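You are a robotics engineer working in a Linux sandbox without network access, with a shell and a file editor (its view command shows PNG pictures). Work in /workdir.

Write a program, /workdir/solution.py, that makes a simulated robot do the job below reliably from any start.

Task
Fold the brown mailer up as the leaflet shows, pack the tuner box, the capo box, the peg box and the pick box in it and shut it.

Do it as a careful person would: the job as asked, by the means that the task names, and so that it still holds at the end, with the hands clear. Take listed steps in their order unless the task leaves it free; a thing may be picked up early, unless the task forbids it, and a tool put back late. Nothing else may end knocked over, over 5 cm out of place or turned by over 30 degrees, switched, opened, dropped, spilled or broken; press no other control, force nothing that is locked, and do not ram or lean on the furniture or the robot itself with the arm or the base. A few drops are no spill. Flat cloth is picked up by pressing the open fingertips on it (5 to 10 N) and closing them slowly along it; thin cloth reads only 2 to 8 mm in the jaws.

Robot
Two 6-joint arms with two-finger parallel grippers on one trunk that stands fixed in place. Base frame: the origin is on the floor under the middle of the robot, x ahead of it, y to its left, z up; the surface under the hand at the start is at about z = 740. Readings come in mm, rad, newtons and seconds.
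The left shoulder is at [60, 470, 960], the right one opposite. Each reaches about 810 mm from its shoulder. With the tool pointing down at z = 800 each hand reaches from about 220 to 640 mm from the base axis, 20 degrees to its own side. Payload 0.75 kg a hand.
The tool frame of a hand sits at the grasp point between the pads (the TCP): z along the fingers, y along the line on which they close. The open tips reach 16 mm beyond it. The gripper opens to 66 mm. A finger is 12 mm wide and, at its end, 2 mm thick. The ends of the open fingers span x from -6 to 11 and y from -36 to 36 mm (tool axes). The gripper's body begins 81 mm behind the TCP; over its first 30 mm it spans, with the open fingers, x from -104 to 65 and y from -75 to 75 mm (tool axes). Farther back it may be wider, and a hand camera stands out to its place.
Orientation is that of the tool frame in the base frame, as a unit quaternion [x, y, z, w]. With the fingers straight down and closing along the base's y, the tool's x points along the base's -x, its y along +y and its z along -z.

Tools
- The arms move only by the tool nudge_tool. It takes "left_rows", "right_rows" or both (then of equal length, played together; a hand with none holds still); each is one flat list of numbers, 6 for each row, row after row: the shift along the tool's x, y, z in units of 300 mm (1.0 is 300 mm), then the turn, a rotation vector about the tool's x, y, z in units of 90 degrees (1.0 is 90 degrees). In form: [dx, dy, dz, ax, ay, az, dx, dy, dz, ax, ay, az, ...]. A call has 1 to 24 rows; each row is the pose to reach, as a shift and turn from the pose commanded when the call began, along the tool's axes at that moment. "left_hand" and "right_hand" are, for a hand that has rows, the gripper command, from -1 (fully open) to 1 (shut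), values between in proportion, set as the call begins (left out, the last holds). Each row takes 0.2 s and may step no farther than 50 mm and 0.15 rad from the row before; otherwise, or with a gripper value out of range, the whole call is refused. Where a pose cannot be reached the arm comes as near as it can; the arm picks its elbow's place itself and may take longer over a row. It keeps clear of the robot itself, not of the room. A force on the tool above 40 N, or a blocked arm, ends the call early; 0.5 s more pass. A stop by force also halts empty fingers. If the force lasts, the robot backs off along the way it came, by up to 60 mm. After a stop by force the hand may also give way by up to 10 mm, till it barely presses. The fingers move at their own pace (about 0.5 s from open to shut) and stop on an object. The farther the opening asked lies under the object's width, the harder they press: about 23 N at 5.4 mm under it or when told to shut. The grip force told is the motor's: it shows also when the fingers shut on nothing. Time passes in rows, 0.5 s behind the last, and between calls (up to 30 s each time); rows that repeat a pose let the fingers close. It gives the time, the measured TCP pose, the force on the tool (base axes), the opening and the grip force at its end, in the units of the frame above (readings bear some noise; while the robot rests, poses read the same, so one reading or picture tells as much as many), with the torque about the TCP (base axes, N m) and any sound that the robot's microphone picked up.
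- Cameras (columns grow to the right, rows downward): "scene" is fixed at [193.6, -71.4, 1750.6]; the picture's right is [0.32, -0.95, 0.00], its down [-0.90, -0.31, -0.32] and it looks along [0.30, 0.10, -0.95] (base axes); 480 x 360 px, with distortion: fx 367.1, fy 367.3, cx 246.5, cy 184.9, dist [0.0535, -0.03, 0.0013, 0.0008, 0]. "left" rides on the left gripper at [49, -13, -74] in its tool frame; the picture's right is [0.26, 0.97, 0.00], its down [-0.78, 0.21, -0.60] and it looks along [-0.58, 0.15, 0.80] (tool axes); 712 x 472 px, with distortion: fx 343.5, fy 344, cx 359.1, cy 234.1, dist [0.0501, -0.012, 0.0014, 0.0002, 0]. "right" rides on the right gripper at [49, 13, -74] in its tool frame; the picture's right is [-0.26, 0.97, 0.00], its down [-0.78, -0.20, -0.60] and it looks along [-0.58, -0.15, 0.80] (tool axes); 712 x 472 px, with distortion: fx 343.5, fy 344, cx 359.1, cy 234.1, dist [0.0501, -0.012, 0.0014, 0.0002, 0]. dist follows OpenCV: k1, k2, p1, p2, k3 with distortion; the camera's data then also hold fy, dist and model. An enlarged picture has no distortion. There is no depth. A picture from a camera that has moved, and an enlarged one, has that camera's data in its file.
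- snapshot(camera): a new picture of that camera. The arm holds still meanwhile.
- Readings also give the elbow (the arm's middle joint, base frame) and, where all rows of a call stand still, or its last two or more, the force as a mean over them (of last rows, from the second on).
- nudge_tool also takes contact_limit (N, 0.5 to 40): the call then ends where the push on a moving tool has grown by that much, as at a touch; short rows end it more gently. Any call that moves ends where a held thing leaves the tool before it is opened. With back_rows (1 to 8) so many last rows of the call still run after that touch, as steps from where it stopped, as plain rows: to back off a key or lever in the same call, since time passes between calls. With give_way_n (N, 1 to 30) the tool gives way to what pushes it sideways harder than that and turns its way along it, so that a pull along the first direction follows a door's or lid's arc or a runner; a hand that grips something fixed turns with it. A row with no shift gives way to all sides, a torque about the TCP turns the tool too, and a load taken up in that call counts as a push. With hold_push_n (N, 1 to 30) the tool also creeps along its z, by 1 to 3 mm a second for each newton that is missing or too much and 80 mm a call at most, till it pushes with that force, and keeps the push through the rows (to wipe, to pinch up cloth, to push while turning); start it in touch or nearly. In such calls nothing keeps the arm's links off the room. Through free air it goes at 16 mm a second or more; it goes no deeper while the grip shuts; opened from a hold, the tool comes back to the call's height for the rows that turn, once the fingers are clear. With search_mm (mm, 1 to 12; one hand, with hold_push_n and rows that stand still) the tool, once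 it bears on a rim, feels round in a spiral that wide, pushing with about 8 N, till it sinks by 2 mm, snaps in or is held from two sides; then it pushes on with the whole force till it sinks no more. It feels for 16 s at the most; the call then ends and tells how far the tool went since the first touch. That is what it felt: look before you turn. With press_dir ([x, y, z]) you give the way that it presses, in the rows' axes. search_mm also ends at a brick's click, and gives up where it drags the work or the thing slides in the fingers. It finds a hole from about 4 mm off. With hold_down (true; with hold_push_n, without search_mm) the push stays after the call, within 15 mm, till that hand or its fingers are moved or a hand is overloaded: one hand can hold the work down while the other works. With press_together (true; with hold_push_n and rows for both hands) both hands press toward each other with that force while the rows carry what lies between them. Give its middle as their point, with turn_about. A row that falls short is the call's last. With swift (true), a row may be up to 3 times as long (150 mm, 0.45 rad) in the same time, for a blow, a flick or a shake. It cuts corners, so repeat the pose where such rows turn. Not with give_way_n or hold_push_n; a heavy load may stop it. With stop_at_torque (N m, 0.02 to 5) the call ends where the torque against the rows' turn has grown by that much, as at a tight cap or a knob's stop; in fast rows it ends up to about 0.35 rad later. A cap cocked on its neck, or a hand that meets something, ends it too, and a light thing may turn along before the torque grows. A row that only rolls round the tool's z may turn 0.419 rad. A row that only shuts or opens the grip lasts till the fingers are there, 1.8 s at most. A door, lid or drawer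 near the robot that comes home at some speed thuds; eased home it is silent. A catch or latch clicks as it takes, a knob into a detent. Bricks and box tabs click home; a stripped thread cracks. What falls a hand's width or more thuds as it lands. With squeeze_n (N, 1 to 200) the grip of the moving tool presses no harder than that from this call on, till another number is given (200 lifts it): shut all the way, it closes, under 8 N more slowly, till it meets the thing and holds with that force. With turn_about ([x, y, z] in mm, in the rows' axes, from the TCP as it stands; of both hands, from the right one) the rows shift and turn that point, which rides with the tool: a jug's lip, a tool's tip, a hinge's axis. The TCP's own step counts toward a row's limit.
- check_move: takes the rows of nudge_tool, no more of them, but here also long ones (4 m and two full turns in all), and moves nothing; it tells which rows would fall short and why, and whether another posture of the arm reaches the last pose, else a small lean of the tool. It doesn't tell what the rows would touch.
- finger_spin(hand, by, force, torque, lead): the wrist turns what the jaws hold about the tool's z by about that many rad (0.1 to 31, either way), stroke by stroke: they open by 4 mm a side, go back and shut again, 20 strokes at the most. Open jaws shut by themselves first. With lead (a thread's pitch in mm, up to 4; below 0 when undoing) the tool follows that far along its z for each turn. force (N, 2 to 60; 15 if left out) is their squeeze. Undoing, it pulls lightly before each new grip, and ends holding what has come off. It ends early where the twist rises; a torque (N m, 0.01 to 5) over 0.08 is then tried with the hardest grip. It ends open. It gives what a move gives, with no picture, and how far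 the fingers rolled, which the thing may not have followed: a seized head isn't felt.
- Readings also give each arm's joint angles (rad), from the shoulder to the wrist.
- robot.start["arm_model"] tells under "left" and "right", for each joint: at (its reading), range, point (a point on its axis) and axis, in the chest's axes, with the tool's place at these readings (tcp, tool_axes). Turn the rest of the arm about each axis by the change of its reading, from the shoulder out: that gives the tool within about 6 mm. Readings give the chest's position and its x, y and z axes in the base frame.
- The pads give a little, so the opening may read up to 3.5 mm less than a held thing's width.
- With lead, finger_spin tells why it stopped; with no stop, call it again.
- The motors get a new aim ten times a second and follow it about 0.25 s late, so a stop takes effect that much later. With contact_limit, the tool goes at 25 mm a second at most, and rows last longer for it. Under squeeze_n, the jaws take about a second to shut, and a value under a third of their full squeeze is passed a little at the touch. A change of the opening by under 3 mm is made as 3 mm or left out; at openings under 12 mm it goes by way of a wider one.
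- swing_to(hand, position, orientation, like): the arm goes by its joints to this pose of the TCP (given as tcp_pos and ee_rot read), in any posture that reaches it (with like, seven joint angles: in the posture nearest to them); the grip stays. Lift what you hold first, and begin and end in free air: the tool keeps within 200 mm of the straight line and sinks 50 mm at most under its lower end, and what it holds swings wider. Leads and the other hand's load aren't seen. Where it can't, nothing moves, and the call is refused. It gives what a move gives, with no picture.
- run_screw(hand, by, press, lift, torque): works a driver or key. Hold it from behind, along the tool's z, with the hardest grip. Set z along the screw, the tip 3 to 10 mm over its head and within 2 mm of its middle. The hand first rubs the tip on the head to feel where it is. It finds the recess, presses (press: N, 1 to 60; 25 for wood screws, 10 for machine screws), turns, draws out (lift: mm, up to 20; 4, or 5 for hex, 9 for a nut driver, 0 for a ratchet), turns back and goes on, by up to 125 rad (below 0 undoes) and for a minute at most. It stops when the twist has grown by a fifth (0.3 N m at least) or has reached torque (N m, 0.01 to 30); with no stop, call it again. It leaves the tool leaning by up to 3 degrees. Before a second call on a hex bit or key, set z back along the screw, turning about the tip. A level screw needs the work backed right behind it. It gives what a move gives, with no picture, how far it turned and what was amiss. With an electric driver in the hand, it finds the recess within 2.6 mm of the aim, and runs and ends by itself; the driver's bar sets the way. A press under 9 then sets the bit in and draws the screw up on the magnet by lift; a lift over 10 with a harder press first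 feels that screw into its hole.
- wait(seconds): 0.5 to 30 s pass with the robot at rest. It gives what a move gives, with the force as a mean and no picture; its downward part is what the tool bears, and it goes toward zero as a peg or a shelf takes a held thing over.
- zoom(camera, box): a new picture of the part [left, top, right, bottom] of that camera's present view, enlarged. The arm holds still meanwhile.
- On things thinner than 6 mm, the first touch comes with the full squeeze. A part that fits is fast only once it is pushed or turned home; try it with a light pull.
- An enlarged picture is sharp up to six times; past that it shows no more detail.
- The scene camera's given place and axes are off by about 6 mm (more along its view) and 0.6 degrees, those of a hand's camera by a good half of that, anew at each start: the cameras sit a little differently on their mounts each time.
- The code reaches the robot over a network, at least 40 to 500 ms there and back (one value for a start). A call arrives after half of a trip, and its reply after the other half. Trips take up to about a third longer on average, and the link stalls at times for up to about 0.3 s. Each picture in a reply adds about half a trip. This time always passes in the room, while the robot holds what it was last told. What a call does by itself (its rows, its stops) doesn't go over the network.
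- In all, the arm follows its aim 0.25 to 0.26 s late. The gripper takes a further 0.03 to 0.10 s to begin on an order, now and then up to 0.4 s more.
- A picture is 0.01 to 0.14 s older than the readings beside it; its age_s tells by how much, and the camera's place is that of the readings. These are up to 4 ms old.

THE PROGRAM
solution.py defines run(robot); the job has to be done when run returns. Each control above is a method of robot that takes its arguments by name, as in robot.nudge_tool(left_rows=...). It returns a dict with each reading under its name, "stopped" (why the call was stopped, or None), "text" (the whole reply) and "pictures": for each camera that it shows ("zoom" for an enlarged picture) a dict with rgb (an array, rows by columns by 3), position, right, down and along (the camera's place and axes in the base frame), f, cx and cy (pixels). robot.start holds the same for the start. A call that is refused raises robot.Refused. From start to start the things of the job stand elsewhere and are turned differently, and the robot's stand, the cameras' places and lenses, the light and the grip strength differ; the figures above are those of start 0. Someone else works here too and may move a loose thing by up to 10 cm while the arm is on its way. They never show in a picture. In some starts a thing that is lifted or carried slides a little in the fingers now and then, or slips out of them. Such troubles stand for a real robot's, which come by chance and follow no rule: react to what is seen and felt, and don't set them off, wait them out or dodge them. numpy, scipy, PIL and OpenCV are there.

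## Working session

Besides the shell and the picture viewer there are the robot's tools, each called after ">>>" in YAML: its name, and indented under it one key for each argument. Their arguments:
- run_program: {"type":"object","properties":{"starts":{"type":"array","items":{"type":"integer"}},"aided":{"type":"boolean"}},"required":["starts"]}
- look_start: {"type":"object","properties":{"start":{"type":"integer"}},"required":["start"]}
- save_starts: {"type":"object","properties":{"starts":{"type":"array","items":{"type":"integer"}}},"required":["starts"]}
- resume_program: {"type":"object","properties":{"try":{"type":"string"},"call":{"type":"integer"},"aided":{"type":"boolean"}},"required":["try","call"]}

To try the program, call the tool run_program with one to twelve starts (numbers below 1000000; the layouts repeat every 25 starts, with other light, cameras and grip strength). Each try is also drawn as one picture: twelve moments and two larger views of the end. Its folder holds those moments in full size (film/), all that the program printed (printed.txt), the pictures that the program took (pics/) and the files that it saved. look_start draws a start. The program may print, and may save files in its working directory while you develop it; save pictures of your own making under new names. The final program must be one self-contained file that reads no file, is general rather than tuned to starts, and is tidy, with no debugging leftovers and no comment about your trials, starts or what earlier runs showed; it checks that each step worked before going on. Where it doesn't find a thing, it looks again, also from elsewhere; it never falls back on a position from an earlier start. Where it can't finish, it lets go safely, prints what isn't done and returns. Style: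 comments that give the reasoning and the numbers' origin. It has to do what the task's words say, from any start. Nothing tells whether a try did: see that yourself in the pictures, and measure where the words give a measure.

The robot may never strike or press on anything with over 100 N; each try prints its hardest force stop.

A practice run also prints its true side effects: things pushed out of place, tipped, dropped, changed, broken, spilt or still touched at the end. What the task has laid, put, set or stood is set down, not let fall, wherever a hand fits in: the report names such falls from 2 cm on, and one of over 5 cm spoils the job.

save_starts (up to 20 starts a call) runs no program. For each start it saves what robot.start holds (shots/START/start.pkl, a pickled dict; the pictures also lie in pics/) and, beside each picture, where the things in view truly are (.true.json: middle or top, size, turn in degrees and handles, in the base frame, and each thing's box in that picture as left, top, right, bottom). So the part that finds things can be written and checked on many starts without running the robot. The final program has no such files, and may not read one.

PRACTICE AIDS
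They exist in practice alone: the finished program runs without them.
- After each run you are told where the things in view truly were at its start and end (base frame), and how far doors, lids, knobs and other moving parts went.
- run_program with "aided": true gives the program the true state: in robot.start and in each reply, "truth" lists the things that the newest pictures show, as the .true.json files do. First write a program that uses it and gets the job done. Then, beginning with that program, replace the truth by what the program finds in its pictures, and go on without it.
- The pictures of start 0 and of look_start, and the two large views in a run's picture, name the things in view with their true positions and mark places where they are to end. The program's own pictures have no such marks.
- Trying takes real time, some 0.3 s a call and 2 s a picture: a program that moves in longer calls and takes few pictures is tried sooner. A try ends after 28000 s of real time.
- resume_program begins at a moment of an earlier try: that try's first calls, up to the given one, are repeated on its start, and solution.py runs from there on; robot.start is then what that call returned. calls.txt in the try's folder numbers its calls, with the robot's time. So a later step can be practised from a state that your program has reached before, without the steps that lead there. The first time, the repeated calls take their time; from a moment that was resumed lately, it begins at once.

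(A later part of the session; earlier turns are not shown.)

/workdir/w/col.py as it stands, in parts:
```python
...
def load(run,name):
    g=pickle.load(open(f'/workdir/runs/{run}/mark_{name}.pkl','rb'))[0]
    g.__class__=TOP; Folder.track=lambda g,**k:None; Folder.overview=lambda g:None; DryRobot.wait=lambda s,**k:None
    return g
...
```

```bash
cd /workdir/w; cat dv.py col.py t1.py t2.py; cat ../solution.py; ls ../shots | tr '\n' ' '; nproc
```

```text
"""development harness"""
import sys,os,pickle,time
sys.path.insert(0,'/workdir/w/src')
import glob,importlib
_last=sorted(os.path.basename(f)[:-3] for f in glob.glob('/workdir/w/src/?_*.py'))[-1]
globals().update({k:v for k,v in vars(importlib.import_module(_last)).items() if not k.startswith('__')})
np.set_printoptions(precision=1,suppress=True,linewidth=200)
SH={'front wall':'front','back wall':'back','lid':'lid','tuck flap':'flap','lid flap':'flap'}
for s,t in (('left','L'),('right','R')):
    SH.update({s+' outer wall':'outer'+t,s+' wall top':'top'+t,s+' inner wall':'inner'+t,s+' front ear':'frontear'+t,s+' back ear':'backear'+t,s+' lid wing':'wing'+t})
def angles(T): return {SH.get(t['name'][13:],t['name'][13:]):t['now'] for t in T or [] if 'now' in t}
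def true_pose(T):
    m=[t for t in T or [] if t['name']=='brown mailer']
    if not m: return None
    m=m[0]; yaw=(m['yaw']+180)%180-90
    return dict(x=m['centre'][0],y=m['centre'][1],yaw=yaw,z=m['centre'][2],tilt=m['tilt'])
ONLY=[]
def short(k): return k.replace('backear','bE').replace('frontear','fE').replace('inner','in').replace('outer','out')
def tell(T):
    p=true_pose(T)
    return ' '.join(f'{short(k)}={v:.0f}' for k,v in sorted(angles(T).items()) if abs(v)>0.9 and (not set(ONLY)-{'cmd'} or k in ONLY))+(f" @{p['x']:.0f},{p['y']:.0f},{p['yaw']:.0f}"+(f" z{p['z']:.0f} tilt{p['tilt']}" if p['tilt'] or p['z']>742 else '') if p else '')
class Spy:
    """wraps the robot: counts calls, keeps the last truth"""
    def __init__(s,r,n=0): s.r=r; s.start=r.start; s.Refused=r.Refused; s.n=n; s.truth=r.start.get('truth'); s.t=r.start.get('t',0); s.known={}; s.log=[]
    def __getattr__(s,k):
        if k.startswith('__'): raise AttributeError(k)
        f=getattr(s.r,k)
        def call(**kw):
            r=f(**kw); s.n+=1; s.t=r.get('t',s.t)
            if r.get('truth'): s.truth=r['truth']; s.known.update(angles(s.truth))
            if r.get('stopped'): print('  !! call',s.n,'STOP',r['stopped'])
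            odd=[l for l in r["text"].split("\n") if not l.startswith(("stops so far","stopped in",'t:','left_','right_','chest','scene','zoom','left:','right:','left joints','right joints'))]
            if odd and k not in('snapshot','zoom'): print('  !! call',s.n,' | '.join(odd)[:200])
            return r
        return call
def show(g,side,m,tag='',tip=(2.5,0,16.)):
    a=g.arm[side]; p,R=a.pose(); P,S,_=a.aim(); tip=np.array(tip)*[1,side,1]; A=m.axes()
    print(f"{g.robot.n:3d} {tag} {a.name[0]} tip",m.local(p+R@tip),'lag',A.T@(P+S@tip-p-R@tip),'F',np.round(A.T@a.force),'w',a.width,'sq',getattr(a,'squeeze',0),tell(g.robot.truth))
def full(g,tag=''): g.overview(); print(f'{g.robot.n:3d} {tag} TRUE',tell(g.robot.truth))
def mark(g,name,**extra):
    """remember the program state so that a later try can resume here"""
    r=g.robot; g.robot=None
    pickle.dump((g,r.n,r.known,extra),open(f'mark_{name}.pkl','wb')); g.robot=r; print(f'== mark {name} call {r.n}')
def resumed(robot,run,name):
    g,n,known,extra=pickle.load(open(f'/workdir/runs/{run}/mark_{name}.pkl','rb')); g.robot=Spy(robot,n); g.robot.known=known
    for a in g.arm.values(): a.__dict__.setdefault('push',NO_PUSH)
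    return g,extra
def drawn(sight,m,scale=1,wire=False):
    im=cv2.resize(sight.camera['rgb'],None,fx=scale,fy=scale,interpolation=cv2.INTER_CUBIC)[:,:,::-1].copy()
    b=Border(m,sight.camera); px,f,v=b.match(sight,3); good=f&(np.linalg.norm(px-b.pixels,axis=1)<1.5)
    for p,g_,v_ in zip(b.pixels,good,v):
        if abs(p).max()<5000: cv2.circle(im,tuple(int(x) for x in ((p+.5)*scale-.5)*8),8,(0,255,0) if g_ else (0,0,255) if v_ else (255,128,0),-1,cv2.LINE_AA,3)
    return im
def sheet(ims,cols,name='/workdir/w/a.png'):
    H=max(i.shape[0] for i in ims);W=max(i.shape[1] for i in ims); o=[]
    for i in ims: z=np.zeros((H,W,3),np.uint8); z[:i.shape[0],:i.shape[1]]=i; o.append(z)
    while len(o)%cols: o.append(np.zeros((H,W,3),np.uint8))
    cv2.imwrite(name,np.vstack([np.hstack(o[r:r+cols]) for r in range(0,len(o),cols)]))
def arr(c): return dict(c,**{k:np.array(c[k],float) for k in('position','right','down','along')})
def st(m): return ' '.join(f'{k}={v:.1f}' if k in POSE else f'{k}={v:.0f}' for k,v in m.items() if k in POSE or abs(v)>1)
def seen(g,tag='',**spread):
    s=g.track(**spread); print(f'{g.robot.n:3d} {tag} SEEN',st(g.mailer),'agree %d %.2f'%agreement([s],g.mailer),'| TRUE',tell(g.robot.truth)); return s
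def keep(g,name,s=None,m=None):
    s=s or g.mailer_view(); pickle.dump((s.camera,m or g.mailer,g.robot.truth),open(f'pic_{name}.pkl','wb')); return s
def verbose(): Folder.note=lambda g,side,tag='',tip=TIP: show(g,side,g.mailer,tag,tip)
verbose()

SHOTS=[]
def tipshot(g,side,tip=TIP,half=60,cam=None,tag=''):
    a=g.arm[side]; p,R=a.pose(); c=g.arm[cam or side]
    camera=c.camera(g.robot.r.start['pictures'].get(c.name) or g.hand_view(c.side).camera)
    x,y=project(camera,p+R@(tip*[1,side,1]))
    im=g.robot.zoom(camera=c.name,box=[int(x-half),int(y-half*.66),int(x+half),int(y+half*.66)])['pictures']['zoom']['rgb']
    im=cv2.resize((255*(im/255.)**.7).astype(np.uint8)[:,:,::-1],(480,318),interpolation=cv2.INTER_AREA)
    cv2.putText(im,f'{g.robot.n} {tag}',(3,14),0,0.5,(0,0,255),1); SHOTS.append(im); sheet(SHOTS,3)

def watch(g,side,eye,target,roll=0):
    """put a hand's camera at eye (mailer axes), looking at target"""
    a=g.arm[side]; E=g.mailer.point(eye); T=g.mailer.point(target); al=unit(T-E); r=unit(np.cross(al,UP)); view=np.column_stack([r,np.cross(al,r),al])@rot_z(roll)
    R=view@a.mount[1].T; return Pose(E-R@a.mount[0],R)
def peek(g,side,at,half=60,tag=''):
    c=g.arm[side]; S=g.robot.r.start['pictures']
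    if c.name not in S: S[c.name]=g.hand_view(side).camera
    x,y=project(c.camera(S[c.name]),g.mailer.point(at))
    im=g.robot.zoom(camera=c.name,box=[int(x-half),int(y-half*.66),int(x+half),int(y+half*.66)])['pictures']['zoom']['rgb']
    im=cv2.resize((255*(im/255.)**.7).astype(np.uint8)[:,:,::-1],(480,318),interpolation=cv2.INTER_AREA)
    cv2.putText(im,f'{g.robot.n} {tag}',(3,14),0,0.5,(0,0,255),1); SHOTS.append(im); sheet(SHOTS,3)
TOP=[c for c in list(globals().values()) if isinstance(c,type) and issubclass(c,Folder)][-1]
_resumed=resumed
def resumed(robot,run,name):
    g,e=_resumed(robot,run,name); g.__class__=TOP; g.__dict__.setdefault('heard',[]); return g,e

LOG=[]
def logging():
    send=Arms.send; take=Arms.take
    def t(self,reply): self._reply=reply; return take(self,reply)
    def f(self,paths,**o):
        r=send(self,paths,**o); R=self.__dict__.pop('_reply')
        if not r[1]:
            for s in paths:
                a=self.arm[s]; LOG.append((s,a.command,a.q,a.wanted,a.push,a.force,1000*np.array(R[a.name+'_ft_torque'])))
            pickle.dump(LOG,open('log.pkl','wb'))
        return r
    Arms.send=f; Arms.take=t
_mark=mark
def mark(g,name,**e): g.__dict__.pop('_reply',None); _mark(g,name,**e)
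def rejoin(robot,run,name,n,**state):
    """program state of a mark, arms as they now are"""
    g,_=resumed(robot,run,name); g.robot.n=n; g.mailer.update(state)
    for a in g.arm.values(): a.read(robot.start); a.wanted=a.q; a.push=NO_PUSH; a.command=a.q+lead(a.side,a.q)
    for a in g.arm.values(): g.synchronise(a)
    return g
"""dev only: clearances between hands, card, table and deck"""
from dv import *
from scipy.spatial import ConvexHull
import itertools
def box(x,y,z): return np.array(list(itertools.product(x,y,z)),float)
def hand_parts(w,side=1):
    P={}
    for s,n in ((1,'f+'),(-1,'f-')):
        pts=[]
        for back,yi,yo,x0,x1 in ((0,0,2.5,-4,9),(55,4.8,28,-22,27),(72,6.3,32,-28,32),(90,8,34,-28,32)):
            pts+=[(x,s*(w/2+y),16-back) for x in (x0,x1) for y in (yi,yo)]
        P[n]=np.array(pts)
    P['bar']=box((-24,24),(-77,77),(-106,-76))
    P['cam']=box((20,66),(-13*side-16,-13*side+16),(-100,-66))
    P['dummy']=np.vstack([box((-104,-55),(-24,24),(-150,-95)),box((-25,),(-24,24),(-160,-120))])
    P['motor']=box((-32,32),(-38,38),(-225,-106))
    return P
def dense(v,step=5):
    h=ConvexHull(v); out=[]
    for a,b,c in v[h.simplices]:
        n=int(max(np.linalg.norm(a-b),np.linalg.norm(a-c),np.linalg.norm(b-c))/step)+1
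        i,j=np.mgrid[:n+1,:n+1].reshape(2,-1); k=i+j<=n
        out.append(a+np.outer(i[k]/n,b-a)+np.outer(j[k]/n,c-a))
    return np.unique(np.round(np.vstack(out),1),axis=0)
_c={}
def parts(w,side):
    key=(round(w),side)
    if key not in _c: _c[key]={n:(v,np.unique(np.round(ConvexHull(v).equations,5),axis=0),dense(v,7)) for n,v in hand_parts(key[0],side).items()}
    return _c[key]
def panel_points():
    out={}
    for n,(_,_,_,o) in PANELS.items():
        o=np.array(o,np.float32); lo,hi=o.min(0),o.max(0)
        G=[p for p in np.mgrid[lo[0]:hi[0]:4.,lo[1]:hi[1]:4.].reshape(2,-1).T if cv2.pointPolygonTest(o,tuple(map(float,p)),False)>0]
        for a,b in zip(o,np.roll(o,-1,0)): G+=list(np.linspace(a,b,int(np.linalg.norm(a-b)/2)+2))
        G=np.array(G); out[n]=np.c_[G,np.zeros(len(G))]
    return out
PP=panel_points()
def sdf(eq,pts): return (pts@eq[:,:3].T+eq[:,3]).max(1)
def clear(m,poses,widths,g=None,limit=12,tipfree=0):
    """list of (gap, hand part, thing) under limit"""
    out=[]; pl=m.placed() if m is not None else {}
    for side,pose in poses.items():
        p,R=pose[:2]; t=TAG[side]
        for n,(v,eq,d) in parts(widths[side],side).items():
            W=d@R.T+p; far=d[:,2]<16-tipfree
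            for pn,(Rp,tp) in pl.items():
                loc=(PP[pn]@Rp.T+tp-p)@R
                if tipfree and n[0]=='f': loc=loc[loc[:,2]<16-tipfree]
                if len(loc): out.append((sdf(eq,loc).min()-1.5,t+n,pn))
            out.append((W[far,2].min()-TABLE,t+n,'table'))
            out.append((np.maximum(W[:,0]-176,W[:,2]-834).min(),t+n,'deck'))
            if side==LEFT and RIGHT in poses:
                p2,R2=poses[RIGHT][:2]
                for n2,(v2,eq2,d2) in parts(widths[RIGHT],RIGHT).items(): out.append((sdf(eq2,(W-p2)@R2).min(),t+n,'R'+n2))
        if g is not None:
            q=g.arm[side].joints_for(pose)
            if q is None: out.append((-99,t,'REACH'))
            elif abs(q[4])<0.3: out.append((0,t,'wrist-singular'))
            elif q[2]<0.45: out.append((0,t,'stretched'))
    return sorted(o for o in out if o[0]<limit)
def fmt(c,n=7): return ' '.join(f'{a}/{b}:{d:.0f}' for d,a,b in c[:n])
def faces(m,poses,widths):
    F=[]
    for pn,(R,t) in m.placed().items():
        o=np.array(PANELS[pn][3]); F.append((np.c_[o,np.zeros(len(o))]@R.T+t,(90,140,190)))
    for side,pose in poses.items():
        p,R=pose[:2]
        for n,(v,eq,d) in parts(widths[side],side).items():
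            W=v@R.T+p
            for s in ConvexHull(v).simplices: F.append((W[s],(200,120,90) if side==LEFT else (110,190,110)))
    F.append((np.array([[176,-300,834],[176,300,834],[120,300,834],[120,-300,834.]]),(120,120,120)))
    return F
def render(m,poses,widths,az=-60,el=30,scale=.9,size=(420,340),tag=''):
    d=-np.array([cos(el)*cos(az),cos(el)*sin(az),sin(el)]); r=unit(np.cross(d,UP)); dn=np.cross(d,r); c=m.point([20,0,70])
    W,H=size; im=np.full((H,W,3),235,np.uint8); zb=np.full((H,W),1e9); yy,xx=np.mgrid[:H,:W]
    for P,col in faces(m,poses,widths):
        q=np.c_[(P-c)@r*scale+W/2,(P-c)@dn*scale+H/2,(P-c)@d]
        n=np.sum(np.cross(q,np.roll(q,-1,0)),0)
        if abs(n[2])<1e-3: continue
        k=np.zeros((H,W),np.uint8); cv2.fillPoly(k,[np.round(q[:,:2]*8).astype(np.int32)],1,8,3)
        e=np.zeros((H,W),np.uint8)
        if len(P)>3: cv2.polylines(e,[np.round(q[:,:2]*8).astype(np.int32)],True,1,1,8,3)
        z=np.clip(q[0,2]-(n[0]*(xx-q[0,0])+n[1]*(yy-q[0,1]))/n[2],q[:,2].min(),q[:,2].max()); k=((k|e)>0)&(z<zb)
        N=unit(np.sum(np.cross(P,np.roll(P,-1,0)),0)); sh=.55+.45*abs(N@unit([.3,.5,.8]))
        im[k]=np.array(col)*sh; im[k&(e>0)]=30; zb[k]=z[k]
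    cv2.putText(im,tag,(3,14),0,.5,(0,0,255),1); return im
def wire(im,camera,pose,w,side,scale=1):
    p,R=pose[:2]
    for n,(v,eq,d) in parts(w,side).items():
        px=(project(camera,v@R.T+p)*scale).astype(np.int32); cv2.polylines(im,[cv2.convexHull(px)],True,(0,255,0),1)
    return im

class DryRobot:
    n=0; truth=None; known={}
def dry(g,limit=8,ignore=(),tipfree=14):
    """make g move without a robot, printing clearances"""
    g.robot=DryRobot(); g.ignore=set(ignore); g.frames=[]
    def play(self,paths,jaws=None,**o):
        for s,w in (jaws or {}).items(): self.arm[s].width=w
        n=max(map(len,paths.values())); worst={}; q4=9
        for k in sorted(set(range(0,n,2))|{n-1}):
            for s,p in paths.items(): self.arm[s].q=self.arm[s].wanted=p[min(k,len(p)-1)][0]; self.arm[s].push=p[-1][1]
            for d,a,b in clear(self.mailer,{s:self.arm[s].pose() for s in HAND},{s:self.arm[s].width for s in HAND},None,limit,tipfree):
                if b not in self.ignore and d<worst.get((a,b),(99,))[0]: worst[a,b]=(d,k)
        jump=max(np.abs(np.diff([q for q,_ in p],axis=0)).max() if len(p)>1 else 0 for p in paths.values())
        q4=min(abs(q[4]) for p in paths.values() for q,_ in p); q2=min(q[2] for p in paths.values() for q,_ in p)
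        w=sorted((d,k,a,b) for (a,b),(d,k) in worst.items())
        import inspect; f=[f for f in inspect.stack() if f.function not in('play','move','swing','grip','tilt','park','tj')][0]
        print(f'{f.function}:{f.lineno} n={n}',' '.join(f'{a}/{b}:{d:.0f}@{k}' for d,k,a,b in w[:6]),('JUMP%.2f'%jump if jump>.25 else ''),('q4=%.2f'%q4 if q4<.3 else ''),('q2=%.2f'%q2 if q2<.55 else ''))
    Arms.play=play
    for a in g.arm.values(): a.in_step=True
    Folder.note=lambda g,side,tag='',tip=TIP: g.frames.append((tag,Mailer(g.mailer),{s:g.arm[s].pose() for s in HAND},{s:g.arm[s].width for s in HAND}))
    return g
def load(run,name):
    g=pickle.load(open(f'/workdir/runs/{run}/mark_{name}.pkl','rb'))[0]
    g.__class__=TOP; Folder.track=lambda g,**k:None; Folder.overview=lambda g:None; DryRobot.wait=lambda s,**k:None
    return g
def film(g,cols=3,pick=None,**k): sheet([render(m,p,w,tag=t,**k) for t,m,p,w in g.frames if not pick or t in pick],cols)
from col import *
g=dry(load('052_start12','done'),ignore=('floor','table'),tipfree=12,limit=12); g.heard=[]
g.mailer.update(back=88,front=88,x=366,y=20,yaw=0,outerL=90,topL=83,innerL=97)
g.pin(LEFT); g.crease_inner_wall(RIGHT,1); g.raise_side(RIGHT); g.roll_side(RIGHT)
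from dv import *
import json
from PIL import Image
plot=np.full((600,700,3),255,np.uint8); col={'tune':(255,0,0),'capo':(0,0,255),'peg ':(0,160,0),'pick':(0,200,220),'bg':(120,120,120)}
def put(c,k):
    a=np.log(c[:,0]/c[:,1]); b=np.log(c[:,1]/c[:,2]); x=(250+a*220).astype(int).clip(0,699); y=(400-b*180).astype(int).clip(0,599); plot[y,x]=col[k]
crops=[]
for s in range(25):
  for cam in ('scene','left','right'):
    f=f'/workdir/shots/{s}/pics/000_{cam}'; rgb=np.array(Image.open(f+'.png').convert('RGB')); T=json.load(open(f+'.true.json')); T=T if isinstance(T,list) else T['things']
    w=table_colour(rgb); c=(cv2.GaussianBlur(rgb.astype(np.float32),(0,0),.7)+4)/(w+4); m=c.max(2)>.2
    for t in T:
        if t['name'].endswith(' box'):
            l,tp,r,b=[int(v) for v in t['box']]; m[max(tp-4,0):b+4,max(l-4,0):r+4]=False
    put(c[m][::15],'bg')
for s in range(25):
  for cam in ('scene','left','right'):
    f=f'/workdir/shots/{s}/pics/000_{cam}'; rgb=np.array(Image.open(f+'.png').convert('RGB')); T=json.load(open(f+'.true.json')); T=T if isinstance(T,list) else T['things']
    w=table_colour(rgb); c=(cv2.GaussianBlur(rgb.astype(np.float32),(0,0),.7)+4)/(w+4)
    for t in T:
        if t['name'].endswith(' box'):
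            l,tp,r,b=[int(v) for v in t['box']]; p=c[max(tp,0):b,max(l,0):r].reshape(-1,3); p=p[p.max(1)>.2]; put(p[::2],t['name'][:4])
            if cam!='scene' and len(crops)<16 and r-l>40 and l>10 and tp>10: crops.append(cv2.resize(rgb[tp-8:b+8,l-8:r+8,::-1],(150,150)))
for a in np.arange(-1,2.1,.5): cv2.putText(plot,'%.1f'%a,(int(250+a*220)-10,595),0,.4,0,1); cv2.putText(plot,'%.1f'%a,(0,int(400-a*180)+4),0,.4,0,1)
cv2.imwrite('a.png',np.hstack([plot,np.vstack([np.hstack(crops[i*4:i*4+4]) for i in range(4)])]))
import sys
sys.path.insert(0,'/workdir/w')
from col import *
def run(robot):
    g,_=resumed(robot,'056_start12','left')
    ONLY[:]='front back innerR outerR topR'.split()
    g.pin(LEFT); g.crease_inner_wall(RIGHT); g.raise_side(RIGHT); full(g); mark(g,'raised')
    g.roll_side(RIGHT); g.park(RIGHT); ONLY[:]=[]; seen(g,x=12,y=12,yaw=5); mark(g,'sides')
0 1 10 11 12 13 14 15 16 17 18 19 2 20 21 22 23 24 3 4 5 6 7 8 9 2
```

```bash
cd /workdir/w; sed -i "s/if t\['name'\].endswith(' box'):/if t['name'].endswith(' box') and t.get('box'):/" t2.py; python t2.py; ls ../runs/057_start12; cat ../shots/12/pics/000_scene.true.json | head -c 3000
```

```text
calls.txt
film
film.png
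mark_raised.pkl
mark_sides.pkl
pics
printed.txt
solution.py
{"time_s": 0.0, "things": [{"name": "brown mailer", "centre": [364.0, 46.0, 741.0], "size": [186.0, 111.0, 3.0], "yaw": -64.0, "tilt": 0, "foot_top_z": [740.0, 743.0], "box": [170, 200, 247, 248]}, {"name": "tuner box", "centre": [396.0, 298.0, 750.0], "size": [58.0, 34.0, 20.0], "yaw": -52.0, "tilt": 0, "foot_top_z": [740.0, 760.0], "box": [152, 162, 174, 176]}, {"name": "brown mailer inside", "top": [368.0, 48.0, 743.0], "size": [142.0, 84.0], "yaw": -64.0}, {"name": "capo box", "centre": [679.0, 251.0, 749.0], "size": [52.0, 34.0, 18.0], "yaw": -105.0, "tilt": 0, "foot_top_z": [740.0, 758.0], "box": [232, 125, 248, 142]}, {"name": "peg box", "centre": [641.0, -289.0, 750.0], "size": [58.0, 34.0, 20.0], "yaw": -62.0, "tilt": 0, "foot_top_z": [740.0, 760.0], "box": [353, 226, 378, 244]}, {"name": "pick box", "centre": [402.0, -353.0, 749.0], "size": [52.0, 34.0, 18.0], "yaw": -76.0, "tilt": 0, "foot_top_z": [740.0, 758.0], "box": [315, 294, 340, 317]}, {"name": "brown mailer right front ear", "centre": [339.0, -92.0, 741.0], "handles": [[351.0, -108.0, 741.0]], "moves": "turns", "axis": [-0.9, -0.43, 0.0], "pivot": [327.0, -71.0, 741.0], "now": -0.0, "shut_open": [90.0, 0.0], "box": [223, 248, 241, 266]}, {"name": "brown mailer right inner wall", "centre": [444.0, -120.0, 741.0], "handles": [[453.0, -139.0, 741.0]], "moves": "turns", "axis": [-0.9, -0.43, 0.0], "pivot": [432.0, -95.0, 741.0], "now": 0.0, "shut_open": [90.0, 0.0]}, {"name": "brown mailer right wall top", "centre": [431.0, -92.0, 741.0], "moves": "turns", "axis": [-0.9, -0.43, 0.0], "pivot": [429.0, -89.0, 741.0], "now": 0.0, "shut_open": [90.0, 0.0]}, {"name": "brown mailer right outer wall", "centre": [417.0, -64.0, 741.0], "moves": "turns", "axis":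 [-0.9, -0.43, 0.0], "pivot": [404.0, -38.0, 741.0], "now": -0.0, "shut_open": [90.0, 0.0], "box": [232, 217, 264, 251]}, {"name": "brown mailer right back ear", "centre": [488.0, -21.0, 741.0], "handles": [[493.0, -40.0, 741.0]], "moves": "turns", "axis": [-0.9, -0.43, 0.0], "pivot": [479.0, 2.0, 741.0], "now": 0.0, "shut_open": [90.0, 0.0], "box": [246, 207, 265, 220]}, {"name": "brown mailer left outer wall", "centre": [311.0, 156.0, 741.0], "moves": "turns", "axis": [0.9, 0.43, 0.0], "pivot": [323.0, 130.0, 741.0], "now": -0.0, "shut_open": [90.0, 0.0], "box": [151, 195, 187, 229]}, {"name": "brown mailer left wall top", "centre": [297.0, 185.0, 741.0], "moves": "turns", "axis": [0.9, 0.43, 0.0], "pivot": [299.0, 182.0, 741.0], "now": 0.0, "shut_open": [90.0, 0.0], "box": [151, 195, 169, 222]}, {"name": "brown mailer front wall", "centre": [289.0, 10.0, 741.0], "moves": "turns", "axis": [-0.43, 0.9, 0.0], "pivot": [314.0, 22.0, 741.0], "now": 0.0, "shut_open": [90.0, 0.0], "box": [161, 229, 231, 264]}, {"name": "brown mailer left back ear", "centre": [389.0, 185.0, 741.0], "handles": [[377.0, 201.0, 741.0]], "moves": "turns", "axis": [0.9, 0.43, 0.0], "pivot": [401.0, 164.0, 741.0], "now": 0.0, "shut_open": [90.0, 0.0], "box": [17
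```

View /workdir/w/a.png

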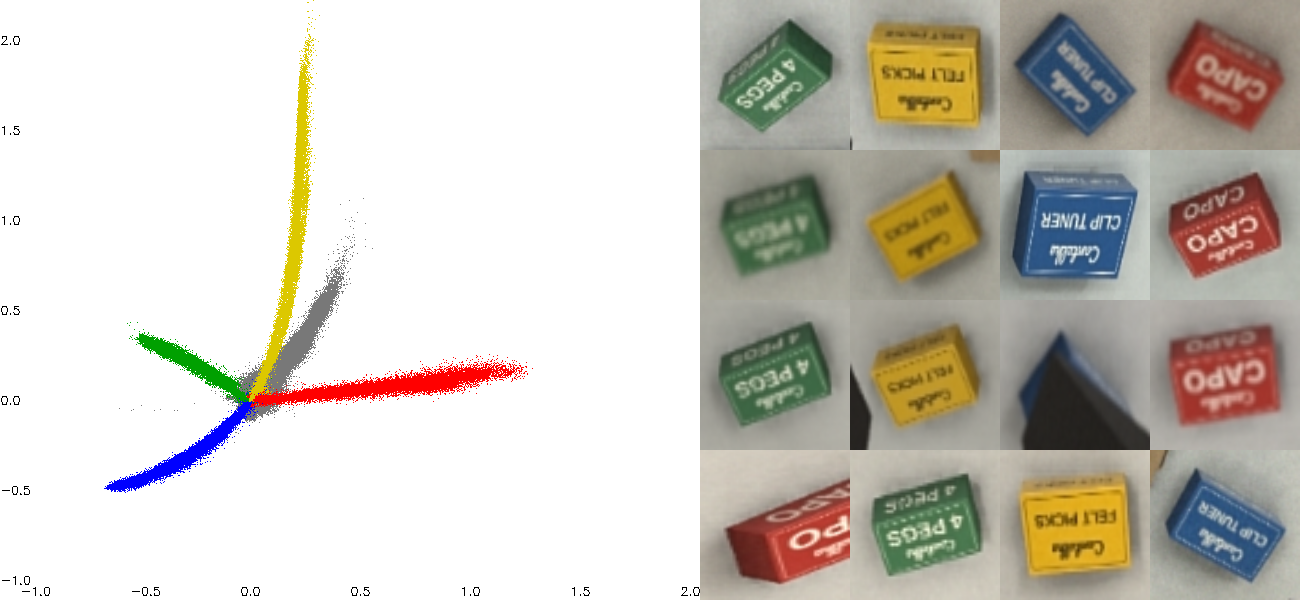

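```bash
cd /workdir/w; cat > t2.py <<'E'
from dv import *
import json
for s in range(25):
    T={}
    for cam in ('scene','left','right'):
        for t in json.load(open(f'/workdir/shots/{s}/pics/000_{cam}.true.json'))['things']: T[t['name']]=t
    out=[]
    for n,t in T.items():
        if n.endswith(' box'):
            c=np.array(t['centre']); side=np.sign(c[1]); d=c[:2]-[60,470*side]
            out.append(f"{n[:3]} {c[0]:.0f},{c[1]:.0f} y{t['yaw']:.0f} r{np.linalg.norm(d):.0f}")
    m=T['brown mailer']
    print(s,m['centre'][:2],m['yaw']+90,' | '.join(out),[ (n,t.get('centre')) for n,t in T.items() if not n.endswith(' box') and not n.startswith('brown')])
E
python t2.py
```

```text
0 [350.0, 24.0] 14.0 tun 464,289 y-63 r443 | cap 688,256 y-87 r663 | peg 553,-230 y-60 r548 | pic 440,-233 y-106 r448 []
1 [323.0, -29.0] -11.0 tun 378,284 y-118 r368 | cap 513,248 y-106 r504 | peg 564,-276 y-86 r540 | pic 352,-281 y-80 r348 []
2 [359.0, 21.0] -25.0 tun 424,303 y-82 r400 | cap 670,206 y-59 r665 | peg 526,-222 y-85 r528 | pic 491,-317 y-89 r457 []
3 [337.0, -20.0] -13.0 tun 488,322 y-114 r453 | cap 504,158 y-70 r543 | peg 606,-334 y-95 r563 | pic 427,-270 y-104 r418 []
4 [349.0, 60.0] -7.0 tun 433,311 y-105 r405 | cap 578,210 y-72 r580 | peg 603,-261 y-80 r582 | pic 425,-305 y-103 r401 []
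5 [339.0, 17.0] -16.0 tun 325,284 y-77 r324 | cap 405,312 y-125 r379 | peg 497,-269 y-112 r481 | pic 374,-226 y-68 r398 []
6 [326.0, 47.0] 27.0 tun 387,323 y-60 r359 | cap 549,284 y-56 r523 | peg 639,-200 y-82 r639 | pic 363,-237 y-123 r382 []
7 [355.0, -96.0] 35.0 tun 465,288 y-78 r444 | cap 502,169 y-88 r535 | peg 635,-235 y-85 r621 | pic 425,-340 y-114 r387 []
8 [331.0, 62.0] 25.0 tun 469,322 y-115 r435 | cap 564,358 y-92 r516 | peg 683,-248 y-84 r661 | pic 447,-199 y-71 r472 []
9 [333.0, 53.0] 19.0 tun 425,302 y-100 r402 | cap 651,290 y-103 r618 | peg 523,-220 y-90 r526 | pic 569,-300 y-111 r537 []
10 [345.0, -27.0] 13.0 tun 460,319 y-99 r428 | cap 601,279 y-108 r574 | peg 479,-222 y-90 r487 | pic 334,-310 y-85 r317 []
11 [344.0, 24.0] 5.0 tun 346,296 y-64 r335 | cap 518,284 y-75 r494 | peg 488,-219 y-52 r496 | pic 460,-330 y-125 r424 []
12 [364.0, 46.0] 26.0 tun 396,298 y-52 r377 | cap 679,251 y-105 r657 | peg 641,-289 y-62 r609 | pic 402,-353 y-76 r361 []
13 [349.0, 72.0] -8.0 tun 466,321 y-76 r432 | cap 536,229 y-85 r534 | peg 554,-221 y-62 r553 | pic 413,-309 y-82 r388 []
14 [344.0, -31.0] -25.0 tun 367,279 y-103 r362 | cap 537,275 y-112 r515 | peg 642,-301 y-107 r606 | pic 497,-356 y-111 r452 []
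15 [355.0, 20.0] -32.0 tun 364,298 y-91 r349 | cap 559,249 y-71 r546 | peg 583,-216 y-81 r581 | pic 498,-253 y-75 r489 []
16 [322.0, 95.0] -11.0 tun 548,300 y-76 r517 | cap 479,255 y-61 r471 | peg 644,-200 y-66 r643 | pic 425,-171 y-105 r472 []
17 [342.0, 0.0] 13.0 tun 411,323 y-53 r381 | cap 539,193 y-61 r553 | peg 636,-310 y-118 r598 | pic 568,-296 y-87 r537 []
18 [335.0, 63.0] 5.0 tun 410,318 y-73 r382 | cap 515,324 y-103 r478 | peg 667,-271 y-94 r639 | pic 432,-187 y-87 r467 []
19 [316.0, 9.0] -17.0 tun 514,287 y-89 r489 | cap 692,242 y-107 r672 | peg 521,-232 y-109 r519 | pic 442,-276 y-98 r428 []
20 [335.0, 66.0] -26.0 tun 407,323 y-110 r377 | cap 648,215 y-114 r641 | peg 596,-264 y-108 r574 | pic 460,-197 y-100 r484 []
21 [330.0, 50.0] 11.0 tun 402,321 y-89 r373 | cap 598,339 y-102 r554 | peg 623,-234 y-65 r610 | pic 461,-251 y-104 r457 []
22 [340.0, 112.0] -5.0 tun 501,324 y-116 r465 | cap 598,289 y-63 r568 | peg 631,-152 y-101 r654 | pic 421,-277 y-106 r409 []
23 [315.0, 67.0] 4.0 tun 417,280 y-86 r404 | cap 564,343 y-101 r520 | peg 691,-220 y-122 r679 | pic 445,-181 y-111 r481 []
24 [313.0, 78.0] -7.0 tun 453,307 y-82 r425 | cap 534,316 y-103 r498 | peg 599,-218 y-50 r595 | pic 400,-249 y-82 r406 []
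```

View /workdir/runs/057_start12/film.png

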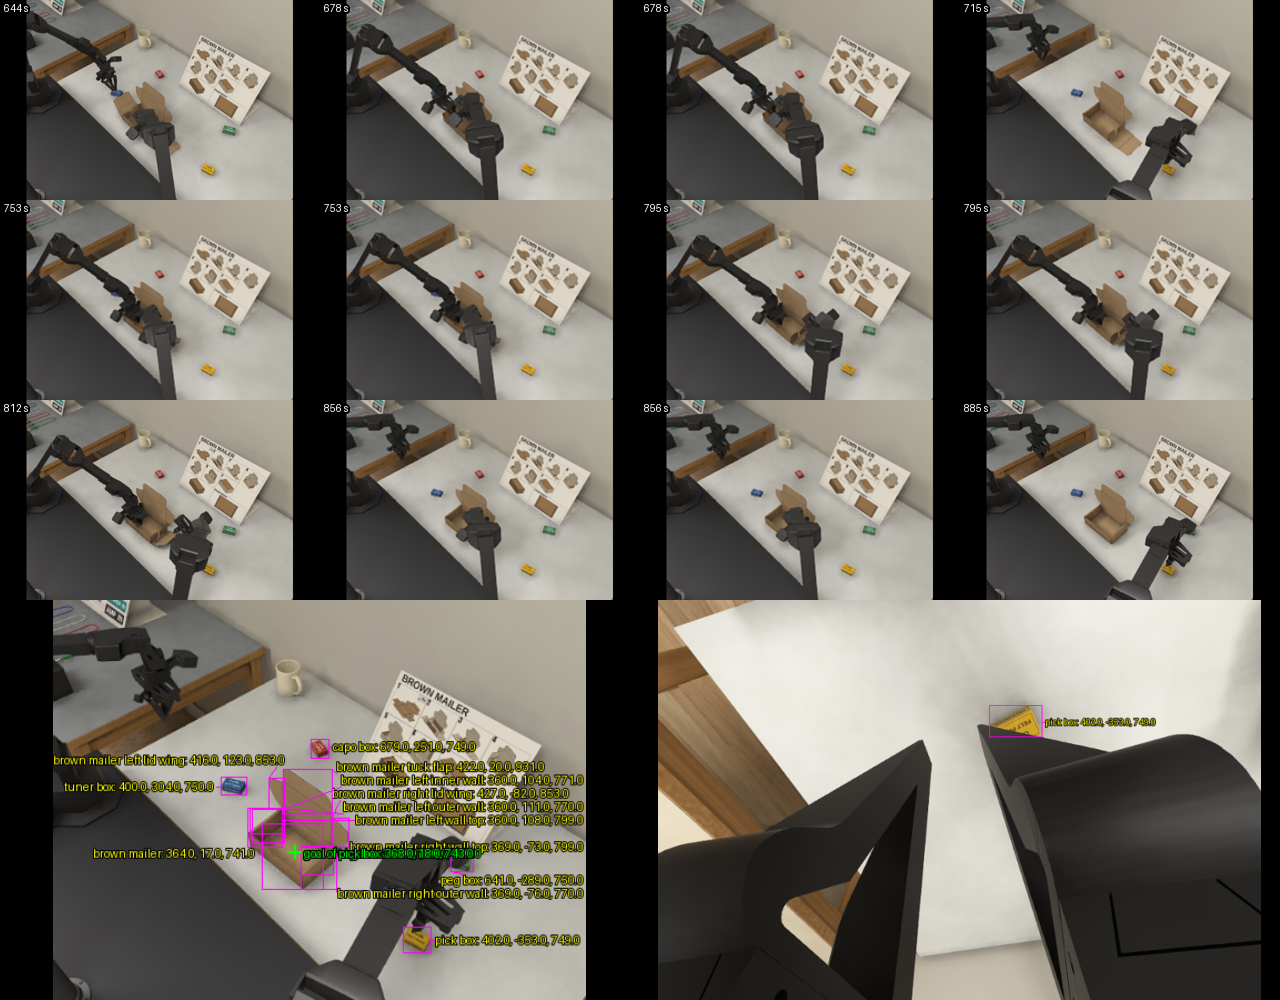

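```bash
cd /workdir/w; ls ../runs/057_start12/pics | grep -c png;  ls ../runs/057_start12/pics | grep scene.png; ls ../runs/039_start12/pics | grep scene.png; cat mo.py
```

```text
3
330_scene.png
000_scene.png
005_scene.png
060_scene.png
070_scene.png
080_scene.png
137_scene.png
145_scene.png
#!/usr/bin/env python3
# usage: mo.py cols scale files...  -> w/a.png
import cv2,numpy as np,sys,os
cols=int(sys.argv[1]);sc=float(sys.argv[2]);fs=sys.argv[3:]
ims=[cv2.imread(f) for f in fs]
H=max(i.shape[0] for i in ims)
ims=[cv2.resize(i,None,fx=sc*H/i.shape[0],fy=sc*H/i.shape[0],interpolation=cv2.INTER_AREA if sc*H/i.shape[0]<1 else cv2.INTER_CUBIC) for i in ims]
W=max(i.shape[1] for i in ims);H=max(i.shape[0] for i in ims)
o=[]
for i,f in zip(ims,fs):
    z=np.zeros((H,W,3),np.uint8); z[:i.shape[0],:i.shape[1]]=i
    cv2.putText(z,os.path.basename(f)[:-4],(3,14),0,0.5,(0,0,255),1); o.append(z)
while len(o)%cols: o.append(np.zeros((H,W,3),np.uint8))
cv2.imwrite('/workdir/w/a.png',np.vstack([np.hstack(o[r:r+cols]) for r in range(0,len(o),cols)]))
```

```bash
cd /workdir/w; ./mo.py 2 1.3 ../runs/039_start12/pics/000_scene.png ../runs/039_start12/pics/060_scene.png
```

```text
(no output)
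```

View /workdir/w/a.png

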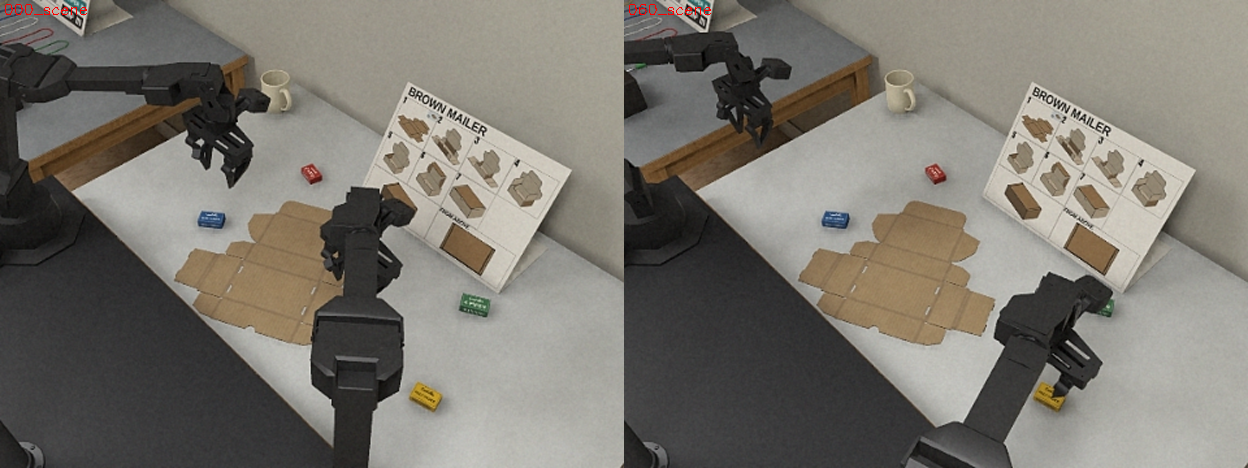

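```bash
cd /workdir/w; python - <<'E'
import json,numpy as np
np.set_printoptions(precision=2,suppress=True)
for s in range(25):
    c=json.load(open(f'/workdir/shots/{s}/pics/000_scene.json')); c=c.get('camera',c)
    print(s,np.round(c['position']),np.array(c['along']),np.array(c['right']),round(c.get('f',c.get('fx',0))))
E
./mo.py 5 0.55 $(for s in $(seq 0 24); do echo ../shots/$s/pics/000_scene.png; done)
```

```text
0 [ 194.  -71. 1751.] [ 0.3   0.1  -0.95] [ 0.32 -0.95  0.  ] 367
1 [  95.  158. 2065.] [ 0.23 -0.14 -0.96] [-0.52 -0.85  0.  ] 488
2 [ 242. -113. 1746.] [ 0.25  0.06 -0.97] [ 0.25 -0.97  0.  ] 365
3 [  74. -100. 2106.] [ 0.24  0.04 -0.97] [ 0.18 -0.98  0.  ] 488
4 [  23. -163. 2039.] [ 0.33  0.11 -0.94] [ 0.3  -0.95  0.  ] 488
5 [ 252. -192. 1698.] [ 0.13  0.24 -0.96] [ 0.87 -0.49  0.  ] 333
6 [  98. -316. 2029.] [ 0.24  0.25 -0.94] [ 0.72 -0.7   0.  ] 468
7 [ 231. -247. 1738.] [ 0.23  0.25 -0.94] [ 0.73 -0.68  0.  ] 392
8 [ 254.   36. 1804.] [ 0.13  0.04 -0.99] [ 0.33 -0.94  0.  ] 384
9 [ 192. -194. 1780.] [ 0.32  0.18 -0.93] [ 0.5  -0.87  0.  ] 384
10 [ 175.  196. 1739.] [ 0.25 -0.26 -0.93] [-0.72 -0.69  0.  ] 377
11 [ 245.   55. 1746.] [ 0.15 -0.06 -0.99] [-0.38 -0.92  0.  ] 375
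12 [-150. -644. 1844.] [ 0.46  0.48 -0.74] [ 0.72 -0.69  0.  ] 488
13 [  85. -106. 1736.] [ 0.34  0.06 -0.94] [ 0.16 -0.99  0.  ] 458
14 [ 138.  663. 1358.] [ 0.37 -0.69 -0.63] [-0.88 -0.47  0.  ] 488
15 [ 191. -334. 2004.] [ 0.21  0.32 -0.92] [ 0.83 -0.55  0.  ] 488
16 [ 251.   18. 1751.] [ 0.13  0.01 -0.99] [ 0.1  -0.99  0.  ] 364
17 [ 273.  169. 1777.] [ 0.21 -0.19 -0.96] [-0.67 -0.74  0.  ] 391
18 [  93.  170. 1746.] [ 0.32 -0.16 -0.93] [-0.45 -0.89  0.  ] 434
19 [ 212. -209. 1764.] [ 0.26  0.2  -0.95] [ 0.61 -0.79  0.  ] 325
20 [ -71. -121. 2071.] [ 0.39  0.09 -0.92] [ 0.21 -0.98  0.  ] 488
21 [ 227. -114. 1757.] [ 0.24  0.13 -0.96] [ 0.47 -0.88  0.  ] 351
22 [ 196. -130. 1724.] [ 0.21  0.19 -0.96] [ 0.66 -0.75  0.  ] 313
23 [ 243.   64. 1790.] [ 0.12  0.03 -0.99] [ 0.26 -0.97  0.  ] 328
24 [  70.  -94. 1711.] [ 0.34  0.14 -0.93] [ 0.39 -0.92  0.  ] 387
```

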